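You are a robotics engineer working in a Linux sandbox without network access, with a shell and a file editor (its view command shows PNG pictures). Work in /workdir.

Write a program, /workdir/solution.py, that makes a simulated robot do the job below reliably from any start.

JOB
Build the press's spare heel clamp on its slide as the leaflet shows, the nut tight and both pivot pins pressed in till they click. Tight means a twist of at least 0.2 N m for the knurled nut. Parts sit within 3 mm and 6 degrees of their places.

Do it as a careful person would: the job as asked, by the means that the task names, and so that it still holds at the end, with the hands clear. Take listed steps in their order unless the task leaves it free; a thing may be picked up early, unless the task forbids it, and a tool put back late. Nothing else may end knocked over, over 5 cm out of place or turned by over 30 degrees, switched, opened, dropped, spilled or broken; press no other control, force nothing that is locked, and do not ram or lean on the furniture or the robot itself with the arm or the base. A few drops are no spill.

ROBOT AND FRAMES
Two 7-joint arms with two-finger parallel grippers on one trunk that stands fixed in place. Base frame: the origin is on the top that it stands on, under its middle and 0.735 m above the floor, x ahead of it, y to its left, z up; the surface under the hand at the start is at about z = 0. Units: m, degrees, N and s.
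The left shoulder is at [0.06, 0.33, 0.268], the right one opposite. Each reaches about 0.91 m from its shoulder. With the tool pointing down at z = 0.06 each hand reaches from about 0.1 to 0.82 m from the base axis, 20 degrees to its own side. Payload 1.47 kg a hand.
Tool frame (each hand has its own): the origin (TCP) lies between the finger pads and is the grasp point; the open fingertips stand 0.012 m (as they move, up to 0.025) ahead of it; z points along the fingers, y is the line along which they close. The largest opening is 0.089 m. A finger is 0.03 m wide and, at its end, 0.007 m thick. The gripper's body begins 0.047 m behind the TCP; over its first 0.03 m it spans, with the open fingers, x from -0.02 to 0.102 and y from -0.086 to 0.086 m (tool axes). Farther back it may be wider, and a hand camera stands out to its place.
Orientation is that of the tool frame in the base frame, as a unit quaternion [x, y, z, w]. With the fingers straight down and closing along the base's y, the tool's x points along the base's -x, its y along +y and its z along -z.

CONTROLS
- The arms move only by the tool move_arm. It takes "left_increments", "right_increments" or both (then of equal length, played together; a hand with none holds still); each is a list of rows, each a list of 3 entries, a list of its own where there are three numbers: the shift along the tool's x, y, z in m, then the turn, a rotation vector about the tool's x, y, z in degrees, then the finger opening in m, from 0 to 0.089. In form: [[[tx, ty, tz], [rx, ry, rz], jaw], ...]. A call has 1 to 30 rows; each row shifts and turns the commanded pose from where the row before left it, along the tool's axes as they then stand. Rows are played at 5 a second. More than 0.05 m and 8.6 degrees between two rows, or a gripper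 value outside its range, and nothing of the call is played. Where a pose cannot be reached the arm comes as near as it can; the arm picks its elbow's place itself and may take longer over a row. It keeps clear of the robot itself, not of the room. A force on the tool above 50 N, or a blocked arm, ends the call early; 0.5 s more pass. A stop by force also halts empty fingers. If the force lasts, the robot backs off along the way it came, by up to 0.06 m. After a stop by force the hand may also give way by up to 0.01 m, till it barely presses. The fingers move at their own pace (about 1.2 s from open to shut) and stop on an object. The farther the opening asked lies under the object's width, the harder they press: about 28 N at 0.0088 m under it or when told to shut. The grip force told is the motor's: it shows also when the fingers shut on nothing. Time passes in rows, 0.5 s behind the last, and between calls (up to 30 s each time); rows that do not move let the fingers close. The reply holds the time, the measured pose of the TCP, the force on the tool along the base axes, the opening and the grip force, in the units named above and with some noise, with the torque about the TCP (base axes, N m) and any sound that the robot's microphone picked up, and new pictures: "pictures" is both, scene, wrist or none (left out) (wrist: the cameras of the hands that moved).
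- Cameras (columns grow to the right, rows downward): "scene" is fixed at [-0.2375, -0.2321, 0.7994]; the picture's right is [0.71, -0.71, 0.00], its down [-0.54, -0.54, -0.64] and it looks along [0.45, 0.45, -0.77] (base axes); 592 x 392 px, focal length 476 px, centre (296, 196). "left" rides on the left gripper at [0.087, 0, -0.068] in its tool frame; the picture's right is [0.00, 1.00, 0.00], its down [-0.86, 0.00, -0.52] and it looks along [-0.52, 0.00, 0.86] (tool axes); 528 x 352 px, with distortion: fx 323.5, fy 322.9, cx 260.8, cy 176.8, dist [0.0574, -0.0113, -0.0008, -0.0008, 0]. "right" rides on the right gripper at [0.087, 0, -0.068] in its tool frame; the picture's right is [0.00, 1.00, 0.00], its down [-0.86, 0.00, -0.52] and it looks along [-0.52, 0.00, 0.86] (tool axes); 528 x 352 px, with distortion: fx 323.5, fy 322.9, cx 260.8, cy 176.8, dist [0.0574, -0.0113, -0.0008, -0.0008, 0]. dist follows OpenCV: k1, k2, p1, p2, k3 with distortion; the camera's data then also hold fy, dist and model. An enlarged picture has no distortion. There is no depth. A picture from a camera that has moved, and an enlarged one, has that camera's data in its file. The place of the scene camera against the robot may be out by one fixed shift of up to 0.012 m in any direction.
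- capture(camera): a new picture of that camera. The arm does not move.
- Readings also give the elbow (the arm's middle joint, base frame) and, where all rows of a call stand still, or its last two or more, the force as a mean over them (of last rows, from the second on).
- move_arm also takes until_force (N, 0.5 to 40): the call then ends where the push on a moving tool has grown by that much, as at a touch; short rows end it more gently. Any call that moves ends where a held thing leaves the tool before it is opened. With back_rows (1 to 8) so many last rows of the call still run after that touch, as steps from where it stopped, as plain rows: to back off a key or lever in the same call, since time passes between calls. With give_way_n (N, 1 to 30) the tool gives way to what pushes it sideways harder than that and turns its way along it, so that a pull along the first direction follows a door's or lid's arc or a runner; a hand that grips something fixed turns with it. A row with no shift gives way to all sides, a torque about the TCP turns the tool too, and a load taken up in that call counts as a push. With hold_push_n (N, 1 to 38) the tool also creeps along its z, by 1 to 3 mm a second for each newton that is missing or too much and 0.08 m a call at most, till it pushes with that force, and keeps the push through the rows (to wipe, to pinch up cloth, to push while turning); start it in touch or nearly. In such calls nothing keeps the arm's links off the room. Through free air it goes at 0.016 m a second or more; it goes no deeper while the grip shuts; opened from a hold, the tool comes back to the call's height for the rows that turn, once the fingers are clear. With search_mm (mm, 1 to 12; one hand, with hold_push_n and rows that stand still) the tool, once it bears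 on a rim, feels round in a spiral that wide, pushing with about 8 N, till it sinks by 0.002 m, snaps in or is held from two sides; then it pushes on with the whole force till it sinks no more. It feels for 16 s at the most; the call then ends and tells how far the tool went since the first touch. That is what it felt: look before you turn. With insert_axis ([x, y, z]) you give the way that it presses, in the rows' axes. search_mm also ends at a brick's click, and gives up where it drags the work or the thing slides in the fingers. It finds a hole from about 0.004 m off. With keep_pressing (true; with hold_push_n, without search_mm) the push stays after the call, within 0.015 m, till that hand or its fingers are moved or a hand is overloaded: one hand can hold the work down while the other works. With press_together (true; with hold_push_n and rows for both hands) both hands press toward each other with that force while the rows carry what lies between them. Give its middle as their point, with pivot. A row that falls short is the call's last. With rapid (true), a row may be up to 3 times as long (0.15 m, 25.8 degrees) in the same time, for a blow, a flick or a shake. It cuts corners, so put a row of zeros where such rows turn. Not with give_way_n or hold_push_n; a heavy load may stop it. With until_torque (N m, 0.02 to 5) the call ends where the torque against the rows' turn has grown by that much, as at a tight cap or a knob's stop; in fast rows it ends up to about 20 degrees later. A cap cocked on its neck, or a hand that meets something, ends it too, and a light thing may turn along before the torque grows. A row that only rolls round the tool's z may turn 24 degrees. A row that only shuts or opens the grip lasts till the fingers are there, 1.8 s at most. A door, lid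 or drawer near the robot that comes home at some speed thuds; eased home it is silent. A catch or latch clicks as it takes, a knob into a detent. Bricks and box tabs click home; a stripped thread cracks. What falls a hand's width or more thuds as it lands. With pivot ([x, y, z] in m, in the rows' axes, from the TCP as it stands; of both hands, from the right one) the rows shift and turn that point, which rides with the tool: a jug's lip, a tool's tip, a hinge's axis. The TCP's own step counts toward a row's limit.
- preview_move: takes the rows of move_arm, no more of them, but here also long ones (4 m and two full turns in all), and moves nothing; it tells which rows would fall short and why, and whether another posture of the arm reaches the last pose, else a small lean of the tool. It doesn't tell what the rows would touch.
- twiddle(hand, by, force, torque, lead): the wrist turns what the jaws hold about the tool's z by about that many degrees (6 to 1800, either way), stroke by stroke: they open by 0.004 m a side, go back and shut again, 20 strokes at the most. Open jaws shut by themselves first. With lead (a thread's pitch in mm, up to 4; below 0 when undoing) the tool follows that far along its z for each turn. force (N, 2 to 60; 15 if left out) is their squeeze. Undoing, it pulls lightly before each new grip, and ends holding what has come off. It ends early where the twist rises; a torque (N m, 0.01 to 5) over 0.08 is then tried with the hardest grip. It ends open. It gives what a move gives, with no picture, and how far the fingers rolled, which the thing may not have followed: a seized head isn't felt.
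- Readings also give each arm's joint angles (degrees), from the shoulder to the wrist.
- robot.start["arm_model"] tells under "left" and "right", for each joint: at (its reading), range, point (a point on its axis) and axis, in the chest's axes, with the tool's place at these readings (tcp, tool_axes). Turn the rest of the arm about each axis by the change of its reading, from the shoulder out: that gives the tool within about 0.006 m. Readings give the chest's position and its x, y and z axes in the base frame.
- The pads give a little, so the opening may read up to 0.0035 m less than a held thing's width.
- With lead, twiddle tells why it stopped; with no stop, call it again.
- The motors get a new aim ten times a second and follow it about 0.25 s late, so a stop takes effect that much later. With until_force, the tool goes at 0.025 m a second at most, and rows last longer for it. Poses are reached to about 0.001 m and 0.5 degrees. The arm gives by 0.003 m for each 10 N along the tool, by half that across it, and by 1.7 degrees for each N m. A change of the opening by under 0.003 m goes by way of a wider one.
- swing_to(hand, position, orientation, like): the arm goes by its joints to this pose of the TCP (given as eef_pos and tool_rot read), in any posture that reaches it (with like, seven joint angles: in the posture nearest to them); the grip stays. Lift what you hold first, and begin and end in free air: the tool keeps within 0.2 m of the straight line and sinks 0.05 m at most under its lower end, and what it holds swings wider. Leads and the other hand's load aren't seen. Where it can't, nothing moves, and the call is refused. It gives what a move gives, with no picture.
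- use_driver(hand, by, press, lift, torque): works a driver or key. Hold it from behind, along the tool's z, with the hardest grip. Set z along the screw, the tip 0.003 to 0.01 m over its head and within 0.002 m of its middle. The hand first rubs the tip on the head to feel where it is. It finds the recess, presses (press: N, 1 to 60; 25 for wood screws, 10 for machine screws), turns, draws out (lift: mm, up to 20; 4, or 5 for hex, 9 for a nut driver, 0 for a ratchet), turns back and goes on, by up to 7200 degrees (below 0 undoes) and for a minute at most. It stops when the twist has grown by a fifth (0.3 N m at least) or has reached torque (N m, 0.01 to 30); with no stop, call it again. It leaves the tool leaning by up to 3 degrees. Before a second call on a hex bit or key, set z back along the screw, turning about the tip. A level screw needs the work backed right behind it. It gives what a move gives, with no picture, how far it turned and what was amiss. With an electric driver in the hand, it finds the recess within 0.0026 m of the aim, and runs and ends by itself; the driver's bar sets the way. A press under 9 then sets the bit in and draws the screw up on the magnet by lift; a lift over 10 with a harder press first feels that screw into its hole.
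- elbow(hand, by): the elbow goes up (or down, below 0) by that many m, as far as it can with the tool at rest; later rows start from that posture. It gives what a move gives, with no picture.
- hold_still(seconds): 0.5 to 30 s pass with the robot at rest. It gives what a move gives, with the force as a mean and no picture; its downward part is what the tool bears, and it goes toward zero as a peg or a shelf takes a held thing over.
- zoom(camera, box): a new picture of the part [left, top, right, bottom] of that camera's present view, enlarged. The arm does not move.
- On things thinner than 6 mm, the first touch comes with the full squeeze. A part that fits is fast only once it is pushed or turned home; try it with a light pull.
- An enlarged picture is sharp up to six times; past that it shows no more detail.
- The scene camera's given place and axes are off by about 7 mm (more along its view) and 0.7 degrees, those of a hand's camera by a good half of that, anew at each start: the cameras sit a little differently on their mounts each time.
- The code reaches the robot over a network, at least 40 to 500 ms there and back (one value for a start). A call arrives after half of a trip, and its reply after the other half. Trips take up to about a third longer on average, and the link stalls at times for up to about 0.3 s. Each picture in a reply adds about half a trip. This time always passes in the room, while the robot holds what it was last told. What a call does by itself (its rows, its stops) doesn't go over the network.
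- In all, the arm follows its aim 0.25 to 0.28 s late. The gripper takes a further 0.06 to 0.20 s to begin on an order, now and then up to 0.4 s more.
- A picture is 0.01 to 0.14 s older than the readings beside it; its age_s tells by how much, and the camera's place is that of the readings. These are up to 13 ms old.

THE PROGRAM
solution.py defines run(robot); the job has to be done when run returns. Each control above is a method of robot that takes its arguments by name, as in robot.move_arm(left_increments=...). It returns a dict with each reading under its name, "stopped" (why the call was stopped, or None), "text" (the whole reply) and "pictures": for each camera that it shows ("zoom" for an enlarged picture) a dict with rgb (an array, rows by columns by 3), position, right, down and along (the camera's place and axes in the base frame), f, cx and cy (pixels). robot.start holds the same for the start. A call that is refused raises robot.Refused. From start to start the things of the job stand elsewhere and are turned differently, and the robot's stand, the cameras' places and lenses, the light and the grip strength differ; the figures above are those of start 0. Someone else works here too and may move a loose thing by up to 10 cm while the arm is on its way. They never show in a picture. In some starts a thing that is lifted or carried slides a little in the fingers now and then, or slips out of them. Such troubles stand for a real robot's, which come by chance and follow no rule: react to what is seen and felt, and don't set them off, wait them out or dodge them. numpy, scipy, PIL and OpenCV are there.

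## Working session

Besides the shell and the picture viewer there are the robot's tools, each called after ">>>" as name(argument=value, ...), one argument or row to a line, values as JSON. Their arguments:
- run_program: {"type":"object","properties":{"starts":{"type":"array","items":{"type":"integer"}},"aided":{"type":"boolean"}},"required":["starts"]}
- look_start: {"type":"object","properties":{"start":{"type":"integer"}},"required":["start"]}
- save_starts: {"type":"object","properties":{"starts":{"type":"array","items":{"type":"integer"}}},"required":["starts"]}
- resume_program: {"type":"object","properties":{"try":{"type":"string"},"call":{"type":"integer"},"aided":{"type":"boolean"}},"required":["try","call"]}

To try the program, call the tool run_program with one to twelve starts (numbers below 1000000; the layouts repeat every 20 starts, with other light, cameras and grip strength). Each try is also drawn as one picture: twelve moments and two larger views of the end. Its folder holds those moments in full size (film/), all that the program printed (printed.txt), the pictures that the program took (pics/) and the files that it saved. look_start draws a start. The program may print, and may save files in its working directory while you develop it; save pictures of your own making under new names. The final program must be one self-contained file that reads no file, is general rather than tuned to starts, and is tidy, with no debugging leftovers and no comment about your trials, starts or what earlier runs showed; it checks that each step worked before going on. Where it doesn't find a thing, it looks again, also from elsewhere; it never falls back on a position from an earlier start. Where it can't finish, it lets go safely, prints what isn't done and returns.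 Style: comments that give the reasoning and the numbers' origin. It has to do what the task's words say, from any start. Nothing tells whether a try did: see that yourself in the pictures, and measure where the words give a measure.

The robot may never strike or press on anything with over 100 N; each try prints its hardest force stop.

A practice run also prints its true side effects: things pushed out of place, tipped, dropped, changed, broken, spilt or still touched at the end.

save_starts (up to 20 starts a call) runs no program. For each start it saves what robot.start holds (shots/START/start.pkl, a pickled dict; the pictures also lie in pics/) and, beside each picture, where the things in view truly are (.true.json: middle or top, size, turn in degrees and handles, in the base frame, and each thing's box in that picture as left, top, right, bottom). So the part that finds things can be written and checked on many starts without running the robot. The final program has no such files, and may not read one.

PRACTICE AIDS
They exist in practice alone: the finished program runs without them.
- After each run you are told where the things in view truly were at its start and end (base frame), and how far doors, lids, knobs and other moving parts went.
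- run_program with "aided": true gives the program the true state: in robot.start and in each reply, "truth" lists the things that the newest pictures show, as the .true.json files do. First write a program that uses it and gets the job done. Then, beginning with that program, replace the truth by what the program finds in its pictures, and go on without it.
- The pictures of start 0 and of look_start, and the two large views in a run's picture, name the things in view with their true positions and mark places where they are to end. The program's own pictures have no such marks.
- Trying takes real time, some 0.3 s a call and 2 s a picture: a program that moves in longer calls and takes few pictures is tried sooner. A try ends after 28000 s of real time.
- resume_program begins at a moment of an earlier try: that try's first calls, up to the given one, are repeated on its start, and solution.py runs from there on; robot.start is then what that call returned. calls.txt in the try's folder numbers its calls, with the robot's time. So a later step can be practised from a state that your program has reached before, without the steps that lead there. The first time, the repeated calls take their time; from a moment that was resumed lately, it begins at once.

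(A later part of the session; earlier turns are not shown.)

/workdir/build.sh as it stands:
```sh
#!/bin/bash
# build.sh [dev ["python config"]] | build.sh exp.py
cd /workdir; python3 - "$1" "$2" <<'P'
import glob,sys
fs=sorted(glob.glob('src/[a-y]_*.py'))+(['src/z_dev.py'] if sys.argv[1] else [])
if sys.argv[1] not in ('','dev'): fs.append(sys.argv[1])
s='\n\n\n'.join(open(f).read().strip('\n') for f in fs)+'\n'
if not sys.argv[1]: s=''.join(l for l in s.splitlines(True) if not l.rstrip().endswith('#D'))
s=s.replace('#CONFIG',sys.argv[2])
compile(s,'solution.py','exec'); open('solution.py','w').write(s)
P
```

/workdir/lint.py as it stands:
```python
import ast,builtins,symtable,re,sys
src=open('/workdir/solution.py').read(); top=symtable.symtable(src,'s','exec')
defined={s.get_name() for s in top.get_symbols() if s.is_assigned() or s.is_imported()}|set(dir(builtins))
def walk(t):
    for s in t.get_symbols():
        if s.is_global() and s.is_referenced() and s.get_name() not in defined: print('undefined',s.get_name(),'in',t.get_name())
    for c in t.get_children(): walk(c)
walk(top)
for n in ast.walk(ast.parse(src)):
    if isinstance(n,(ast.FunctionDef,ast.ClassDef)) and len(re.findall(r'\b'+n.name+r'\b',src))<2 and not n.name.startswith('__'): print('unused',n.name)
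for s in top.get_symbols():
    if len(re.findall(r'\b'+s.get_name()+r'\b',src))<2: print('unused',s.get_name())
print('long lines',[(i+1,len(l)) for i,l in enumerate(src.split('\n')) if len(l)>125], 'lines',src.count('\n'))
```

```bash
cd /workdir && sed -n 1,260p src/i_assembly.py
```

```text
GAPE = 14    # the jaws open this much wider than a part on the way to it
LET_GO = 7   # and only this much where room is short, as among the fitted parts
BACKED_OFF = flat(z=-70)  # from here the hand camera has the grasp in the middle of its picture
STROKE = 18  # either way; at 23 a finger's corner would meet the band
TIGHT = 0.23  # N m: the 0.2 asked for, plus twice the noise of the wrist's sensor


class Assembly(Finder):
    """Fetches the parts and fits them."""

    def __init__(self, robot):
        super().__init__(robot)
        self.failed = []   # tool poses at which the fingers did not get to the present part
        self.awkward = []  # poses of that part from which it could not be carried to its seat

    @property
    def clicks(self):
        return sum(hand.clicks for hand in self.hands)

    # -- planning

    def arms_under(self, part):
        """The red arm, the green arm or both, as far as the part sits on them."""
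        return [arm for arm in self.parts if part.solid in (PIVOT_PIN, TIE_BAR) and arm.name.endswith("arm")
                and arm.seat[1, 3] * part.seat[1, 3] >= 0]

    def seat_of(self, part):
        """The part's pose when it is home. The pins and the bar follow the play that the arms have taken up."""
        seat, arms = self.slide @ part.seat, self.arms_under(part)
        if part.solid is PIVOT_PIN:
            seat[:2, 3] = (seat[:2, 3] + self.place_of(arms[0])[:2, 3]) / 2
        if part.solid is TIE_BAR:
            a, b = (carry(self.place_of(arm), (*arm.solid.bodies[0][0], 0)) for arm in arms)
            seat = flat(*(a + b)[:2] / 2, seat[2, 3], np.degrees(np.arctan2(*(a - b)[1::-1])))
        return seat

    def tool_poses(self, hand, part, T, hold, opening):
        """(cost, tool pose), cheapest first, with the part at T or turned by its symmetry and the tool at `hold` on it."""
        poses = []
        for spin in range(0, 360, part.symmetry or 15):
            tool = T @ flat(yaw=spin) @ hold
            cost = hand.strain(tool) + 10 * abs(tool[2, 1]) + 2 * (1 + tool[2, 2])  # best with level jaws, from above
            wrist = carry(inv(self.slide) @ tool, (0, 0, -200))
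            if cost < np.inf and (wrist[2] > 150 or wrist[1] > -260):  # to the right of that lies another job's work
                poses.append((cost, tool))
        roomy = ((cost, self.bench.clearance(tool, opening, but=[part.name]), tool) for cost, tool in cheapest_first(poses))
        return cheapest_first(itertools.islice(((cost + 4 / room, tool) for cost, room, tool in roomy if room), 6))

    def can_visit(self, hand, stops, strict):
        """Can the hand get to each (pose above, pose below) in turn?"""
        joints, corners = hand.joints, [hand.aim]
        for above, below in stops:
            way, joints = self.route(hand, joints, corners[-1], above, strict)
            if way is None or self.follow(hand, joints, hand.sweep(above, below), strict, gripper=False) is None:
                return False
            corners += way + [below, above]
        return hand.reaches(corners[1:-1])

    def choose(self, choices):
        """The cheapest of the (cost, hand, stops, ...) that can be carried out."""
        choices = cheapest_first(choices)
        for hand in dict.fromkeys(choice[1] for choice in choices):
            self.take_turn(hand)
            self.raise_elbow(hand)
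            own = [choice for choice in choices if choice[1] is hand][:40]
            both_ways = ((choice[0] + 4 * (not strict), strict, choice) for choice in own for strict in (True, False))
            for _, strict, choice in cheapest_first(both_ways):
                if self.can_visit(hand, choice[2], strict):
                    print('  choose', hand.side, round(choice[0], 2), round(choices[0][0], 2), strict, [hand.polar(s[1]).round() for s in choice[2]])  #D
                    return choice[1:]
        _dump(self)  #D
        raise Setback("neither hand can get there")

    def hover(self, part, tool):
        """From the tool's pose at the part's seat, its pose with the part just clear of its stud or hole."""
        return pose(self.slide[:3, :3] @ part.wide_berth + (0, 0, part.depth + 10)) @ tool

    def ways(self, part, grasps, stopover=None):
        """The choices for taking the part from where it lies to its seat, or else to the stopover."""
        for hand, grasp in itertools.product(self.hands, grasps):
            putter, hold = (self.other(hand), grasp.taker) if grasp.taker else (hand, grasp)
            goal = flat(z=grasp.short) @ (self.seat_of(part) if stopover is None else stopover)
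            picks = self.tool_poses(hand, part, self.place_of(part), grasp.tool, grasp.width + LET_GO)
            puts = self.tool_poses(putter, part, goal, hold.tool, hold.width + LET_GO) if picks else []
            for (pick_cost, pick), (put_cost, put) in itertools.product(picks[:4], puts[:3]):
                failures = sum(norm(T[:3, 3] - pick[:3, 3]) < 15 and abs(T[:3, 1] @ pick[:3, 1]) > 0.9 for T in self.failed)
                cost = pick_cost + put_cost + grasp.cost + abs(hand.polar(pick)[3] - putter.polar(put)[3]) / 400
                if grasp.drags and norm(turn_of(inv(pick) @ put)) > part.symmetry / 2:
                    continue  # the bar is not swung end for end
                stops = [(pick @ BACKED_OFF, pick), (self.hover(part, put), put)][:1 if grasp.taker else 2]
                way = gliding(pick, put, 8) if grasp.drags else []
                if failures < 3 and all(self.bench.clearance(T, grasp.width, but=[part.name]) for T in way):
                    yield (cost + 0.5 * hand.parked + 3 * failures, hand, stops, grasp,
                           None if stopover is None else put @ inv(hold.tool))

    def easiest_first(self, part, poses):
        """Those of the poses from which a hand could take the part to its seat with room to spare."""
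        poses = [T for T in poses
                 if all(norm(T[:3, 3] - old[:3, 3]) > 15 or norm(turn_of(inv(old) @ T)) > 25 for old in self.awkward)]
        seating = [(cost + grasp.cost, hand, grasp, put) for hand, grasp in itertools.product(self.hands, part.grasps)
                   if poses and (poses[0] @ grasp.tool)[2, 2] < -0.4
                   for cost, put in self.tool_poses(hand, part, flat(z=grasp.short) @ self.seat_of(part), grasp.tool,
                                                    grasp.width + LET_GO)[:1]]
        priced = []
        for T in poses:
            far = norm(T[:3, 3] - self.place_of(part)[:3, 3]) / 300
            priced += cheapest_first((cost + more + far, T, hand, [(pick @ BACKED_OFF, pick), (self.hover(part, put), put)])
                                     for cost, hand, grasp, put in cheapest_first(seating)[:6]
                                     for more, pick in self.tool_poses(hand, part, T, grasp.tool, grasp.width + GAPE))[:1]
        priced = cheapest_first(priced)[:40]
        yield from itertools.islice((T for _, T, hand, stops in priced if self.can_visit(hand, stops, False)), 8)
        yield from (T for _, T, _, _ in priced[:8])  # these may be barred only by where the other hand stands now

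    def free_spots(self, part):
        """Poses in which the part could be laid on the bench beside the slide."""
        lies = part.lies[-1 if tilt_of(self.place_of(part)) > 45 and not part.symmetry else 0][::4]
        poses = [self.slide @ flat(x, y) @ flat(*-carry(lie, part.middle)[:2]) @ lie
                 for x, y, lie in itertools.product((-20, 40, 100), (-210, -150, 150, 210, 270, 330), lies)]
        return [T for T in poses if not self.bench.touches(carry(T, part.solid.points), but=[part.name], berth=25)]

    def dragged_spots(self, part):
        """Poses to which the part could be dragged over the bench, no further right than it lies or the free spots go."""
        now = self.place_of(part)
        limit = min(-210, (inv(self.slide) @ now)[1, 3]) - 1
        poses = [self.slide @ flat(*shift) @ inv(self.slide) @ now
                 for distance in (40, 80, 130) for shift in arc(0, 0, distance, 0, 330, 12)]
        return [T for T in poses if now[2, 3] < 1 and (inv(self.slide) @ T)[1, 3] > limit and not any(
            self.bench.touches(carry(on_way, part.solid.points), but=[part.name]) for on_way in gliding(now, T, 8))]

    def plan(self, part):
        """The hand, its stops, the grasp, and a stopover if the part is not to be carried straight to its seat."""
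        lifting = [grasp for grasp in (*part.grasps, *part.spare_grasps) if not grasp.drags]
        dragging = [grasp for grasp in part.spare_grasps if grasp.drags]

        def options():
            now, dowel = self.place_of(part), carry(self.slide, (-14, np.copysign(66, part.seat[1, 3]), 18))
            if dragging and norm(carry(now @ inv(self.seat_of(part)), dowel) - dowel) < 3:
                yield dragging, self.seat_of(part)  # an arm that has swung round on its dowel is swung back
            yield part.grasps, None
            self.awkward.append(now)
            if dragging:
                yield from ((dragging, T) for T in self.easiest_first(part, self.dragged_spots(part)))
            on_edge = part.symmetry and abs(now[2, 1]) > 0.7
            attitude = toppling(part.solid, np.copysign(90, now[2, 1])) if on_edge else flat()
            yield from ((lifting, T @ attitude) for T in self.easiest_first(part, self.free_spots(part)))

        for grasps, stopover in options():
            with contextlib.suppress(Setback):
                if stopover is not None: print('  stopover', xyy(stopover), grasps is dragging)  #D
                return self.choose(self.ways(part, grasps, stopover))
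        raise Setback("neither hand can get hold of it")

    # -- taking a part

    def approach(self, part):
        """Brings an open hand over the part and has a close look. Returns the plan, made to fit what it sees."""
        for _ in range(5):
            hand, [(above, pick), *_], grasp, stopover = self.plan(part)
            if hand.mount_error is None:
                self.calibrate(hand)
                print('  cal', hand.side, xyy(self.slide), hand.mount_error[:3, 3], turn_of(hand.mount_error))  #D
                continue
            roomy = self.bench.clearance(pick, grasp.width + GAPE, but=[part.name]) >= 3
            before, hand.jaw = self.place_of(part), grasp.width + (GAPE if roomy else LET_GO)
            self.travel(hand, above)
            if not self.sight(part, hand.look(part.box(before, 20))) and not self.sight(part, hand.look()):
                raise Setback("it is not where it was")
            pick = part.offset(before, self.place_of(part)) @ pick
            if part.is_near(before, self.place_of(part), 12, 8) and self.bench.clearance(pick, hand.jaw, but=[part.name]):
                return hand, pick, grasp, stopover
        raise Setback("it does not stay put")

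    def pick(self, hand, pick, grasp):
        """Goes down to the pose `pick` and takes hold of the part there."""
        opened = hand.jaw
        self.failed.append(pick)
        hand.line(pick @ flat(z=-35), 12)
        hand.line(pick, 4, until_force=6)
        trouble = "the fingers did not get down to it"
        if (inv(pick) @ hand.T)[2, 3] > -3:
            hand.grip(opened if grasp.presses else 0)
            hand.held = inv(hand.T) @ pick @ inv(grasp.tool)
            hand.held[1, 3] = inv(grasp.tool)[1, 3]  # the jaws centre the part
            print('  grip', _NOW[0], hand.width.round(1), hand.reply[hand.side + '_finger_force'], 'miss', (inv(pick) @ hand.T)[:3, 3], hand.force)  #D
            if grasp.presses or abs(hand.width - grasp.width) < 3.5:
                self.failed.pop()
                return
            trouble = "the fingers did not shut on it"
        hand.grip(opened)
        hand.line(pick @ BACKED_OFF, 12)
        raise Setback(trouble)

    def see_held(self, hand, part):
        """Looks how the part lies in the jaws now. Returns whether it has slid much."""
        expected, pads = hand.T @ hand.held, hand.T @ flat(z=18)
        view = hand.look(part.box(expected, 12))
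        score, T = refine(part.solid, expected, view, IN_JAWS, pads)
        if score < 0.75:
            print('  held first', round(score, 2))  #D
            slid = [pads @ pose((x, 0, z), (0, turn, 0)) @ inv(pads) @ expected
                    for x, z, turn in itertools.product((0, -7, 7, -14, 14), (0, 7), (0, -12, 12, -24, 24))]
            fits = [fit(part.solid, start, [view], (5, 4, 3, 2, 1), IN_JAWS, pads) for start in slid]
            rough = max(fits, key=lambda fitted: support(part.solid, fitted, view))
            score, T = best_first([(score, T), refine(part.solid, rough, view, IN_JAWS, pads)])[0]
        print('  held', view.k, round(score, 2), (inv(pads) @ T @ inv(expected) @ pads)[:3, 3], turn_of(inv(pads) @ T @ inv(expected) @ pads), hand.width.round(1)); _mark(view, part.name, T)  #D
        if score < 0.5:
            raise Setback("it does not lie in the fingers as it should")
        hand.held = inv(hand.T) @ T
        return not part.is_near(expected, T, 4, 3)

    def hand_over(self, giver, part, grasp):
        """Passes the part to the other hand, the two tools level and facing each other. Returns that hand."""
        taker, load = self.other(giver), carry(giver.held, part.solid.points[::3])
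        facing = downward(yaw=-np.copysign(90, giver.shoulder[1])) @ pose(turn=(0, 90, 0)) @ flat(z=-20)
        self.raise_elbow(taker)
        taker.jaw = grasp.taker.width + GAPE
        for strict, y, (x, z) in itertools.product((True, False), (0, -130), ((330, 200), (450, 200), (400, 380))):
            if self.try_travel(giver, flat(x, y, z) @ facing, strict, load):
                self.see_held(giver, part)
                take = giver.T @ giver.held @ grasp.taker.tool
                if self.try_travel(taker, take @ BACKED_OFF, strict):
                    self.pick(taker, take, grasp.taker)
                    self.let_go(giver, grasp.width)
                    return taker
        raise Setback("the hands have no room to pass it over")

    # -- seating it

    def bring(self, hand, part, grasp):
        """Carries the part to just above its seat. Returns its pose at the seat, turned as suits the hand."""
        short = flat(z=grasp.short + 2)  # the last 2 need no guiding, should it have slid in the jaws
        poses = self.tool_poses(hand, part, short @ self.seat_of(part), inv(hand.held), grasp.width + LET_GO)
        poses = cheapest_first((cost + norm(turn_of(inv(hand.aim) @ T)) / 100, inv(short) @ T) for cost, T in poses)
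        for strict, (_, home) in itertools.product((True, False), poses):
            if self.try_travel(hand, self.hover(part, home), strict, carry(hand.held, part.solid.points[::3])):
                return home @ hand.held
        _dump(self, held=hand.held)  #D
        raise Setback("there is no free way to its seat")

    def insert(self, hand, part, grasp):
        """Lowers the part onto its stud or into its hole, feeling for the way in if it lands on the rim."""
        rest = max(part.proud, grasp.short)
        for spiral in (3, 3, 4, 4, 5):
            seat = self.bring(hand, part, grasp)
            if self.see_held(hand, part):
                continue
            home = seat @ inv(hand.held)
            if not hand.line(flat(z=part.depth + 3) @ home, 3, until_force=5):
                hand.line(flat(z=rest - 2) @ home, 1.5, until_force=5)
            print('  down', hand.T[:3, 3] - home[:3, 3], hand.force)  #D
            if rest + 2.5 < hand.T[2, 3] - home[2, 3] < part.depth - 4:  # past the rim, and only caught on the way down
                hand.rise(home[2, 3] + rest - 2 - hand.aim[2, 3], 1, until_force=7)
                print('  again', hand.T[:3, 3] - home[:3, 3], hand.force)  #D
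            if rest + part.falls < hand.T[2, 3] - home[2, 3] < part.depth + 3:
                hand.play([hand.aim] * 3, hold_push_n=10, search_mm=spiral, insert_axis=(-hand.aim[2, :3]).tolist())
                print('  search', hand.T[:3, 3] - home[:3, 3], hand.force, short(hand.reply)[40:])  #D
            if hand.T[2, 3] - home[2, 3] < rest + part.falls:
                return
            hand.rise(home[2, 3] + part.depth + 10 - hand.aim[2, 3], 3)
        raise Setback("it does not go onto its seat")
```

```bash
cd /workdir && sed -n 261,480p src/i_assembly.py; cat src/y_run.py src/z_dev.py; cat sm.sh ed.py
```

```text
    def let_go(self, hand, width):
        hand.grip(width + LET_GO)
        hand.line(hand.aim @ flat(z=-20), 5)
        hand.line(hand.aim @ flat(z=-50), 15)

    def check(self, hand, part, camera_shift=np.eye(4)):
        """Makes sure by a picture that the part is at its seat, but for its play. Returns how high it stands above it."""
        seat = self.slide @ part.seat
        view, others = hand.look(part.box(seat, 15)), self.bench.around(part.name, seat)
        view.camera = camera_shift @ view.camera
        # One picture cannot tell a shift from a rise: parts on a bolt's axis are free in height, the others sideways.
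        freedom = (0.4, 0.4, 6, 0.5, 0.5, 1) if part.proud else (4, 4, 0.1, 0.1, 0.1, 4)
        score, T = best_first(refine(part.solid, flat(z=z) @ seat, view, freedom, others=others) for z in {0, part.proud})[0]
        miss = inv(seat) @ T
        print('  check', view.k, part.name, round(score, 2), xyy(miss)); _mark(view, part.name, T)  #D
        if score < 0.55 or norm(miss[:2, 3]) > (5 if part.truing else 3) or (part.symmetry and abs(yaw_of(miss)) > 5):
            raise Setback("it does not sit in its place")
        self.bench.things[part.name] = (part.solid, T)
        return miss[2, 3]

    def put_on(self, part):
        """One attempt at fetching the part and setting it on its seat."""
        hand, pick, grasp, stopover = self.approach(part)
        self.pick(hand, pick, grasp)
        del self.bench.things[part.name]
        spot = pick @ inv(grasp.tool)  # where it is set down again unless it gets seated
        try:
            if grasp.drags:
                self.drag(hand, grasp, stopover)
            else:
                hand.rise(12 - part.solid.bounds[0][2], 5)
            if grasp.taker:
                hand = self.hand_over(hand, part, grasp)
            if stopover is not None:
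                spot = stopover
                raise Setback("it lay awkwardly and had to be moved first")
            self.insert(hand, part, grasp)
        except (Setback, self.robot.Refused):
            if not grasp.drags:
                self.set_down(hand, part, spot)
            raise
        finally:
            part.last_seen = hand.T[:3, 3]
        self.let_go(hand, grasp.width)
        self.check(hand, part)

    def drag(self, hand, grasp, T):
        """Slides the part to the pose T without lifting it."""
        way = gliding(hand.aim, T @ inv(hand.held), 25)
        with contextlib.suppress(Setback, self.robot.Refused):
            if grasp.presses:
                hand.play([hand.aim] * 5 + way, hold_push_n=6)
                hand.rise(10)
            else:
                hand.play(way, until_force=12)
        self.let_go(hand, grasp.width)

    def set_down(self, hand, part, T):
        """Sets the part, if it is still held, down at the pose T or, with no way there, on whatever lies below."""
        with contextlib.suppress(Setback):
            self.take_turn(hand)
            hand.grip(0)
        if hand.width < 3:
            return
        tool = T @ inv(hand.held)
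        with contextlib.suppress(Setback):
            self.travel(hand, flat(z=30 - part.solid.bounds[0][2]) @ tool, carry(hand.held, part.solid.points[::3]))
        with contextlib.suppress(Setback):
            hand.rise(tool[2, 3] - 2 - hand.aim[2, 3], 2, until_force=4)
            if part.is_pin and tilt_of(T) < 10 and hand.T[2, 3] > tool[2, 3] + 10:
                hand.play([hand.aim] * 3, hold_push_n=8, search_mm=4, insert_axis=(-hand.aim[2, :3]).tolist())
        self.let_go(hand, hand.width)

    def true_up(self, part):
        """Brings a flat part to the middle of its play.

        The band's legs leave the arms' hooks only 1.3 to spare, and the arms can swing the bar by over 3."""
        bias = 0  # of the hand against the camera, learnt from what a move has left over
        for go in range(5):
            if self.inspect([part]):
                break
            now = self.place_of(part)
            seat = part.offset(now, self.slide @ part.seat) @ now
            aside = ((now - seat) @ part.truing[-1].tips)[:3, 3] @ self.slide[:3, 1]
            if abs(aside) < (0.9 if part.solid is BAND else 1.5) or (go >= 3 and part.is_near(now, seat, 2.5, 5)):
                return
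            bias += 0.6 * aside * (go > 0)
            print('  true', part.name, aside.round(1))  #D
            with contextlib.suppress(Setback):
                goal = pose(-bias * self.slide[:3, 1]) @ seat
                hand, [(above, pick), _], grasp, goal = self.choose(self.ways(part, part.truing, goal))
                hand.jaw = grasp.width + LET_GO
                self.travel(hand, above)
                self.pick(hand, pick, grasp)
                self.drag(hand, grasp, goal)
        raise Setback("it does not sit in its place")

    # -- the nut and the pivot pins

    def tighten(self, part):
        """Runs the nut down and tightens it. The band's wall leaves the fingers room for short strokes only.

        The pads are long enough to stay at one height while the nut sinks between them."""
        seat, grasp, choices = self.seat_of(part), part.grasps[0], []
        for hand, spin in itertools.product(self.hands, (0, 180)):
            tool = seat @ flat(yaw=spin) @ grasp.tool
            cost = max(hand.strain(tool @ flat(yaw=angle)) for angle in (-STROKE, 0, STROKE)) + 2 * hand.parked
            if cost < np.inf:
                choices.append((cost, hand, [(flat(z=40) @ tool, tool)]))
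        hand, [(above, middle)] = self.choose(choices)
        opened = hand.jaw = grasp.width + LET_GO
        self.travel(hand, above)
        if hand.line(middle, 3, until_force=6):
            hand.line(above, 8)
            raise Setback("the fingers met something on the way to it")
        quick, slow = ([middle @ flat(yaw=angle) for angle in np.linspace(-STROKE, STROKE, rows)] for rows in (3, 16))
        tight = False
        for strokes in [64] + [8] * 8:  # a stroke takes it down by a tenth of the 1.25 pitch, and it has 8 to go
            for _ in range(strokes // 4):  # with a light grip, about 10 N, which slips harmlessly once the nut is down
                hand.play(quick[:1] + (quick + quick[::-1]) * 4, [opened] + ([23] * 3 + [opened] * 3) * 4)
            hand.grip(0)
            hand.play(slow[1:], until_torque=0.4)  # the hardest grip slips at about this twist; the stop guards the thread
            hand.grip(opened)
            hand.line(quick[0], 5)
            tight = hand.holds_twist(2 * STROKE, TIGHT)
            print('  tight', tight, _NOW[0], hand.reply['stopped'], hand.reply['fingers rolled'], hand.T[:3, 3] - middle[:3, 3])  #D
            hand.line(middle if tight else quick[0], 5)
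            if tight:
                break
        self.let_go(hand, grasp.width)
        if not tight:
            raise Stuck("the nut is still loose after twice the turns that it needs")
        if self.check(hand, part) > 0.6 * part.proud:
            raise Setback("it has got tight without running down")

    def press(self, part, clicks):
        """Presses a pivot pin with the shut fingertips, no harder than it takes to raise the count of clicks."""
        head, choices = self.seat_of(part) @ flat(z=part.solid.bounds[1][2]), []
        for hand, pitch in itertools.product(self.hands, (0, -10, 10, -20, 20)):
            # A pitched fingertip bears with its lower corner.
            hold = downward() @ pose(turn=(0, pitch, 0)) @ flat(12 * np.sign(pitch), 0, -fingertip(0))
            for cost, tool in self.tool_poses(hand, part, head, hold, 0)[:3]:
                choices.append((cost + abs(pitch) / 5 + 2 * hand.parked, hand, [(flat(z=part.proud + 15) @ tool, tool)]))
        hand, [(above, home)] = self.choose(choices)
        hand.jaw = 0
        self.travel(hand, above)
        hand.grip(0)
        for force in (12, 19, 26):  # a stop overshoots by up to 20 N, so this stays under the robot's own limit of 50
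            if not hand.line(flat(z=part.proud + 4) @ home, 2, until_force=6):
                hand.line(flat(z=-12) @ home, 0.7, until_force=force)
            print('  press', force, hand.T[:3, 3] - home[:3, 3], hand.force, short(hand.reply)[:40])  #D
            hand.line(above, 4)
            if self.clicks > clicks:
                break
        hand.jaw = 30
        hand.line(hand.aim @ flat(z=-40), 15)
        self.check(hand, part)
        if self.clicks == clicks:
            raise Setback("it does not click")

    # -- the whole job

    def find_again(self, part):
        """Locates the part, unless it lies untouched where it was seen. Returns whether it is on its seat."""
        if part.last_seen is not None or self.place_of(part) is None:
            self.locate(part)
        play = itertools.product([0], (-2, 0, 2) if part.symmetry else [0], np.arange(0, part.proud + 1, 2))
        return any(part.is_near(self.place_of(part), pose(self.slide[:3, :3] @ shift) @ self.seat_of(part), 2.5, 3.5)
                   for shift in play)

    def fit_part(self, part):
        """One step of the leaflet, tried again after setbacks till the same one keeps coming back."""
        if self.bench.touches(carry(self.seat_of(part), part.solid.points), only=["left base", "right base"]):
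            raise Stuck(f"the robot's own base stands where the {part.name} has to go")
        self.failed, self.awkward, troubles, begun, clicks = [], [], [], False, self.clicks
        while all(troubles.count(trouble) < 5 for trouble in troubles):
            try:
                if not begun and not self.find_again(part):
                    # Till it is pinned, a knock can swing an arm away from its hole; pinning it moves it a little.
                    for arm in self.inspect(self.arms_under(part)):
                        if part.solid is PIVOT_PIN:
                            self.fit_part(arm)
                    part.last_seen = self.place_of(part)[:3, 3]
                    self.put_on(part)
                begun = part.proud > 0  # once on its thread or in its catch, a part is not fetched again
                if part.truing:
                    self.true_up(part)
                if part.solid is NUT:
                    self.tighten(part)
                if part.solid is PIVOT_PIN:
                    self.press(part, clicks)
                return
            except (Setback, self.robot.Refused) as trouble:
                print(f"{part.name}: {trouble}")
                troubles.append(str(trouble)[:30])  # its kind, without any figures that follow
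                print('SETBACK', _NOW[0], part.last_seen)  #D
        raise Stuck(f"the {part.name} could not be fitted")

    def inspect(self, parts):
        """Looks over the clamp, from a second side where needed. Returns those of the parts not seen in place."""
        doubtful = list(parts)
        hands = [hand for hand in self.hands if hand.mount_error is not None]
        for twist in (None, 70, -70):
            if doubtful:
                hand, view = self.look_at(carry(self.slide, (20, 0, 30)), 290, hands, 15 * bool(twist), twist, span=125)
                # Measured against the slide in the same view, the parts' places are free of the arm's own errors.
                _, slide = refine(SLIDE, self.slide, view, (3, 3, 1, 0.1, 0.1, 1), others=self.bench.around("slide"))
                print('  slide', view.k, round(_, 2), xyy(inv(self.slide) @ slide)); _mark(view, 'slide', slide)  #D
            for part in list(doubtful):
                with contextlib.suppress(Setback):
                    self.check(hand, part, self.slide @ inv(slide))
                    doubtful.remove(part)
        return doubtful

    def stand_clear(self):
        for hand in self.hands:
            with contextlib.suppress(Setback, self.robot.Refused):
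                if self.slide is not None and not hand.parked:
                    self.park(hand)
def run(robot):
    job = Assembly(robot)
    to_do = list(job.parts)
    try:
        job.survey()
        to_do = _steps(job, to_do)  #D
        while to_do:
            print('==', to_do[0].name, _NOW[0]); _dump(job, step=to_do[0].name, n=robot._n)  #D
            job.fit_part(to_do[0])
            to_do.pop(0)
        print('== end', _NOW[0])  #D
        to_do = job.inspect(job.parts)
    except (Setback, Stuck, robot.Refused) as trouble:
        print(f"Stopped: {trouble}.")
    job.stand_clear()
    print(f"Not done: {', '.join(part.name for part in to_do)}." if to_do else "The heel clamp is built.")
import pickle as _pk, traceback as _tb
np.set_printoptions(suppress=True,linewidth=200,precision=1)
def xyy(T): return f'({T[0,3]:.1f},{T[1,3]:.1f},{T[2,3]:.1f},{yaw_of(T):.1f}'+(f',tilt{tilt_of(T):.0f})' if tilt_of(T)>2 else ')')
def short(r):
    return ' | '.join(l.split('; the commanded')[0] for l in r['text'].split('\n') if not any(l.startswith(k) for k in ('left', 'right', 'chest', 't:')))
_LOG=[]; _STATES=[]; _NOW=[0]
_look=Hand.look
def _look2(self,at=None):
    v=_look(self,at); v.k=len(_LOG)
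    _LOG.append(dict(side=self.side,who=[f.name for f in _tb.extract_stack()[-4:-1]],pic=dict(rgb=cv2.imencode('.png',v.rgb)[1],f=v.f,cx=v.centre[0],cy=v.centre[1],position=v.stated[:3,3]/1000,right=v.stated[:3,0],down=v.stated[:3,1],along=v.stated[:3,2]),mount=self.mount_error,tool=self.T,width=self.width,t=_NOW[0],items=[]))
    return v
Hand.look=_look2
def _mark(view,name,T):
    if hasattr(view,'k') and T is not None: _LOG[view.k]['items'].append((name,T))
def _dump(w,**kw):
    _STATES.append(dict(t=_NOW[0],slide=w.slide,things={n:T for n,(s,T) in w.bench.things.items()},hands=[{k:getattr(h,k) for k in ('T','aim','joints','jaw','width','parked','mount_error')} for h in w.hands],**kw)); print('  STATE',len(_STATES)-1)
class _Spy:
    def __init__(s,r): s._r=r; s._f=open('trace.txt','w'); s._n=0
    def __getattr__(s,k):
        a=getattr(s._r,k)
        if k in('start','Refused'): return a
        def call(**kw):
            s._n+=1; who='<'.join(f.name for f in _tb.extract_stack()[-2:-5:-1])
            try: r=a(**kw)
            except s._r.Refused as e:
                s._f.write(f'{s._n} {k} {who} REFUSED {e}\n'); raise
            _NOW[0]=r.get('t',_NOW[0])
            side='left' if 'left_increments' in kw or 'left' in (kw.get('hand'),kw.get('camera')) else 'right'
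            o={x:y for x,y in kw.items() if 'incr' not in x and x not in('hand','camera','box','insert_axis')}
            if side+'_eef_pos' in r and k!='zoom':
                s._f.write(f"{s._n} t{r['t']} {side[0]} {who} {o or ''} p{1000*np.array(r[side+'_eef_pos'])} F{r[side+'_wrist_force']} M{r[side+'_moment']} w{1000*r[side+'_width']:.1f} q{np.array(r[side+'_joint angles']).round().astype(int)} {short(r)}\n")
                if 'heard' in r['text'] or 'left the tool' in r['text']: print('  SOUND',s._n,r['t'],who,1000*np.array(r[side+'_eef_pos']),short(r)[:150])
            else: s._f.write(f"{s._n} {k} {side[0]} {who} {r['text'][:300] if k!='zoom' and 'every row is in reach' not in r['text'] else len(_LOG)}\n")
            s._f.flush(); return r
        return call
ONLY=None; DROP={}; ROLL=0
def _steps(job,to_do):
    if ONLY: job.inspect=lambda parts,f=job.inspect:f([p for p in parts if p.name in ONLY])
    return [p for p in to_do if ONLY is None or p.name in ONLY]
_insert=Assembly.insert
def _insert2(self,hand,part,grasp):
    if DROP.get(part.name):
        s=DROP[part.name].pop(0); s=np.random.default_rng().uniform(*s); print('  DROP',round(s,2)); goal=hand.aim.copy(); goal[:2,3]+=s*(self.seat_of(part)[:2,3]-goal[:2,3]); goal[2,3]=max(goal[2,3],95-part.solid.bounds[0][2])
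        goal=goal@pose(turn=(np.random.default_rng().choice([-1,1])*ROLL,0,0))
        self.travel(hand,goal,carry(hand.held,part.solid.points[::3])); hand.grip(grasp.width+(40 if ROLL else 10)); raise Setback('dropped on purpose')
    return _insert(self,hand,part,grasp)
Assembly.insert=_insert2
#CONFIG
if DROP:
    _fit=Assembly.fit_part
    def _fit2(self,part):
        try: _fit(self,part)
        except Stuck as e: print('STUCK',e)
    Assembly.fit_part=_fit2
_run=run
def run(robot):
    import sys,io
    out=sys.stdout; sys.stdout=open('dbg.txt','w')
    try: _run(_Spy(robot))
    except Exception:
        _tb.print_exc(file=sys.stdout); out.write('CRASH '+_tb.format_exc()[-100:])
    finally:
        sys.stdout.close(); sys.stdout=out; _pk.dump(_LOG,open('log.pkl','wb')); _pk.dump(_STATES,open('states.pkl','wb'))
#!/bin/bash
# sm.sh RUN : short summary per start
for d in /workdir/runs/$(printf %03d $1)_start*; do echo "## $(basename $d): $(grep '^==' $d/dbg.txt | tail -1)"; grep -v '^  \|^==\|^leaflet\|^SETB\|^$\|^Traceback\|^During' $d/dbg.txt | uniq -c | cut -c6-150; grep -A1 '^  File' $d/dbg.txt | tail -2 | cut -c1-150; done
def sub(f,a,b):
    p='/workdir/src/'+f; s=open(p).read(); assert s.count(a)==1,(f,s.count(a),a[:60]); open(p,'w').write(s.replace(a,b))
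def between(f,a,z,b):
    """replace from the start of a up to (not including) z; z=None means to the end"""
    p='/workdir/src/'+f; s=open(p).read(); assert s.count(a)==1,(f,s.count(a),a[:60]); i=s.index(a); j=len(s) if z is None else s.index(z,i+1); open(p,'w').write(s[:i]+b+s[j:])
```

```bash
cd /workdir && ./build.sh && python3 lint.py && awk 'length>120 {print FILENAME": "FNR": "length}' solution.py | wc -l; awk 'length>124 {print FNR": "$0}' solution.py
```

```text
long lines [(353, 126), (433, 126), (444, 128), (526, 126), (1031, 126), (1101, 129), (1127, 129), (1141, 128), (1166, 127), (1231, 131)] lines 1851
37
353:             bench = (raw[..., 0] > 15) & (raw[..., 0] < 90) & (raw[..., 1] > 0.08) & (raw[..., 1] < 0.42) & (raw[..., 2] > 60)
433:             moved = [view.project(carry(placed(x), found.points), camera_of(x, k)) for x in state + 0.01 * np.eye(len(state))]
444:             step = np.linalg.solve(rows.T @ (rows * w[:, None]) + np.diag(stiffness), rows.T @ (w * misses) - stiffness * state)
526:         if all(norm(turn_of(inv(T) @ old)) > 25 or norm(carry(T, middle) - carry(old, middle)) > length / 4 for old in tried):
1031:         Part("heel band", BAND, "orange", flat(71, 0, 18), 360, 26, band + legs[0] + legs[1], fallen_band, legs[0] + legs[1]),
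1101:         for height in sorted({max(h, min(start[2, 3], goal[2, 3])) for h in (lowest, 115 + hang, 170 + hang, 250, HIGH + hang)}):
1127:         postures = list(itertools.takewhile(lambda q: not self.collides(hand, q, None), hand.linkage.raising_elbow(hand.joints)))
1141:         any(self.try_travel(hand, spot, strict) for strict in (True, False) for spot in spots if abs(hand.polar(spot)[0]) < 110)
1166:             choices = (self.camera_poses(hand, point, distance + further, slant, twist, aside) for hand in hands or self.hands)
1231:         for twist, distance, slant, aside in zip(twists, (270, 300, 200, 300, 250), (31, 15, 31, 15, 25), (70, -100, 0, 100, -60)):
1636:         score, T = best_first(refine(part.solid, flat(z=z) @ seat, view, freedom, others=others) for z in {0, part.proud})[0]
```

```bash
cd /workdir && for f in src/[a-y]_*.py; do awk 'length>120 && $0 !~ /#D$/ {print FILENAME":"FNR": "$0}' $f | sed 's#src/##'; done
```

```text
b_solid.py:65:         corners += [np.r_[centre + side * r, z] for centre, profile in self.bodies for r, z in profile for side in (-1, 1)]
c_models.py:82:     pairs = [b for x0, x1, y0, y1, z0, z1 in finger + link for b in ((x0, x1, y0, y1, z0, z1), (x0, x1, -y1, -y0, z0, z1))]
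d_vision.py:26:         self.stated[:3, :3] = Rotation.from_matrix(np.c_[picture["right"], picture["down"], picture["along"]]).as_matrix()
d_vision.py:63:             bench = (raw[..., 0] > 15) & (raw[..., 0] < 90) & (raw[..., 1] > 0.08) & (raw[..., 1] < 0.42) & (raw[..., 2] > 60)
d_vision.py:143:             moved = [view.project(carry(placed(x), found.points), camera_of(x, k)) for x in state + 0.01 * np.eye(len(state))]
d_vision.py:154:             step = np.linalg.solve(rows.T @ (rows * w[:, None]) + np.diag(stiffness), rows.T @ (w * misses) - stiffness * state)
d_vision.py:178:     starts = [T, rough] + [pose(sign * nudge * way) @ rough for nudge in nudges for sign in (-1, 1) for way in (up, side)]
d_vision.py:205:     coloured = cv2.resize(view.mask(colour).astype(np.float32), None, fx=shrink, fy=shrink, interpolation=cv2.INTER_AREA)
d_vision.py:227:         return best, pose(view.on_level(view.project(centre) + (np.array(shift) - slack) / shrink, centre[2]) - centre) @ T
d_vision.py:229:     guesses = best_first(slid(pose(np.r_[(seed - carry(lie, middle))[:2], 0]) @ lie) for seed in seeds[:16] for lie in lies)
d_vision.py:236:         if all(norm(turn_of(inv(T) @ old)) > 25 or norm(carry(T, middle) - carry(old, middle)) > length / 4 for old in tried):
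e_motion.py:107:             best = max([postures[-1]] + [q for q in tries if q is not None and not self.at_limit(q)], key=self.elbow_height)
e_motion.py:162:         return {self.side + "_increments": [[np.round(step[:3, 3] / 1000, 7).tolist(), np.round(turn_of(step), 5).tolist(),
e_motion.py:178:                 if not stopped:  # a search that runs out leaves the aim on its spiral, and the arm sprung by 0.4 a newton
e_motion.py:252:             return "every row is in reach" in self.robot.preview_move(**self.rows(poses, [self.jaw] * len(poses)))["text"]
f_parts.py:62:         return min((b @ flat(yaw=spin) @ inv(a) for spin in range(0, 360, self.symmetry or 1)), key=lambda T: -np.trace(T))
f_parts.py:151:     return [dataclasses.replace(g, drags=True, presses=True) for aside, yaw in itertools.product((0, -12, 12), (-90, 90))
f_parts.py:205:         Part("heel band", BAND, "orange", flat(71, 0, 18), 360, 26, band + legs[0] + legs[1], fallen_band, legs[0] + legs[1]),
g_job.py:5: # In the slide's frame: the walls behind the bench and at its left end, and the back of the bench to the right of the work,
g_job.py:61:         for height in sorted({max(h, min(start[2, 3], goal[2, 3])) for h in (lowest, 115 + hang, 170 + hang, 250, HIGH + hang)}):
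g_job.py:66:                     posture = self.follow(hand, posture, hand.sweep(corners[-1], corner, 25, 14), strict, across, load, but)
g_job.py:88:         postures = list(itertools.takewhile(lambda q: not self.collides(hand, q, None), hand.linkage.raising_elbow(hand.joints)))
g_job.py:102:         any(self.try_travel(hand, spot, strict) for strict in (True, False) for spot in spots if abs(hand.polar(spot)[0]) < 110)
g_job.py:127:             choices = (self.camera_poses(hand, point, distance + further, slant, twist, aside) for hand in hands or self.hands)
g_job.py:176:             if 700 < inside.sum() / view.scale(centre) ** 2 < 8000 and min(red[inside].mean(), green[inside].mean()) > 0.01:
g_job.py:193:         for twist, distance, slant, aside in zip(twists, (270, 300, 200, 300, 250), (31, 15, 31, 15, 25), (70, -100, 0, 100, -60)):
i_assembly.py:38:         """(cost, tool pose), cheapest first, with the part at T or turned by its symmetry and the tool at `hold` on it."""
i_assembly.py:46:         roomy = ((cost, self.bench.clearance(tool, opening, but=[part.name]), tool) for cost, tool in cheapest_first(poses))
i_assembly.py:86:                 failures = sum(norm(T[:3, 3] - pick[:3, 3]) < 15 and abs(T[:3, 1] @ pick[:3, 1]) > 0.9 for T in self.failed)
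i_assembly.py:107:             priced += cheapest_first((cost + more + far, T, hand, [(pick @ BACKED_OFF, pick), (self.hover(part, put), put)])
i_assembly.py:109:                                      for more, pick in self.tool_poses(hand, part, T, grasp.tool, grasp.width + GAPE))[:1]
i_assembly.py:122:         """Poses to which the part could be dragged over the bench, no further right than it lies or the free spots go."""
i_assembly.py:169:             if part.is_near(before, self.place_of(part), 12, 8) and self.bench.clearance(pick, hand.jaw, but=[part.name]):
i_assembly.py:268:         """Makes sure by a picture that the part is at its seat, but for its play. Returns how high it stands above it."""
i_assembly.py:274:         score, T = best_first(refine(part.solid, flat(z=z) @ seat, view, freedom, others=others) for z in {0, part.proud})[0]
i_assembly.py:383:             hand.play(slow[1:], until_torque=0.4)  # the hardest grip slips at about this twist; the stop guards the thread
i_assembly.py:404:                 choices.append((cost + abs(pitch) / 5 + 2 * hand.parked, hand, [(flat(z=part.proud + 15) @ tool, tool)]))
```

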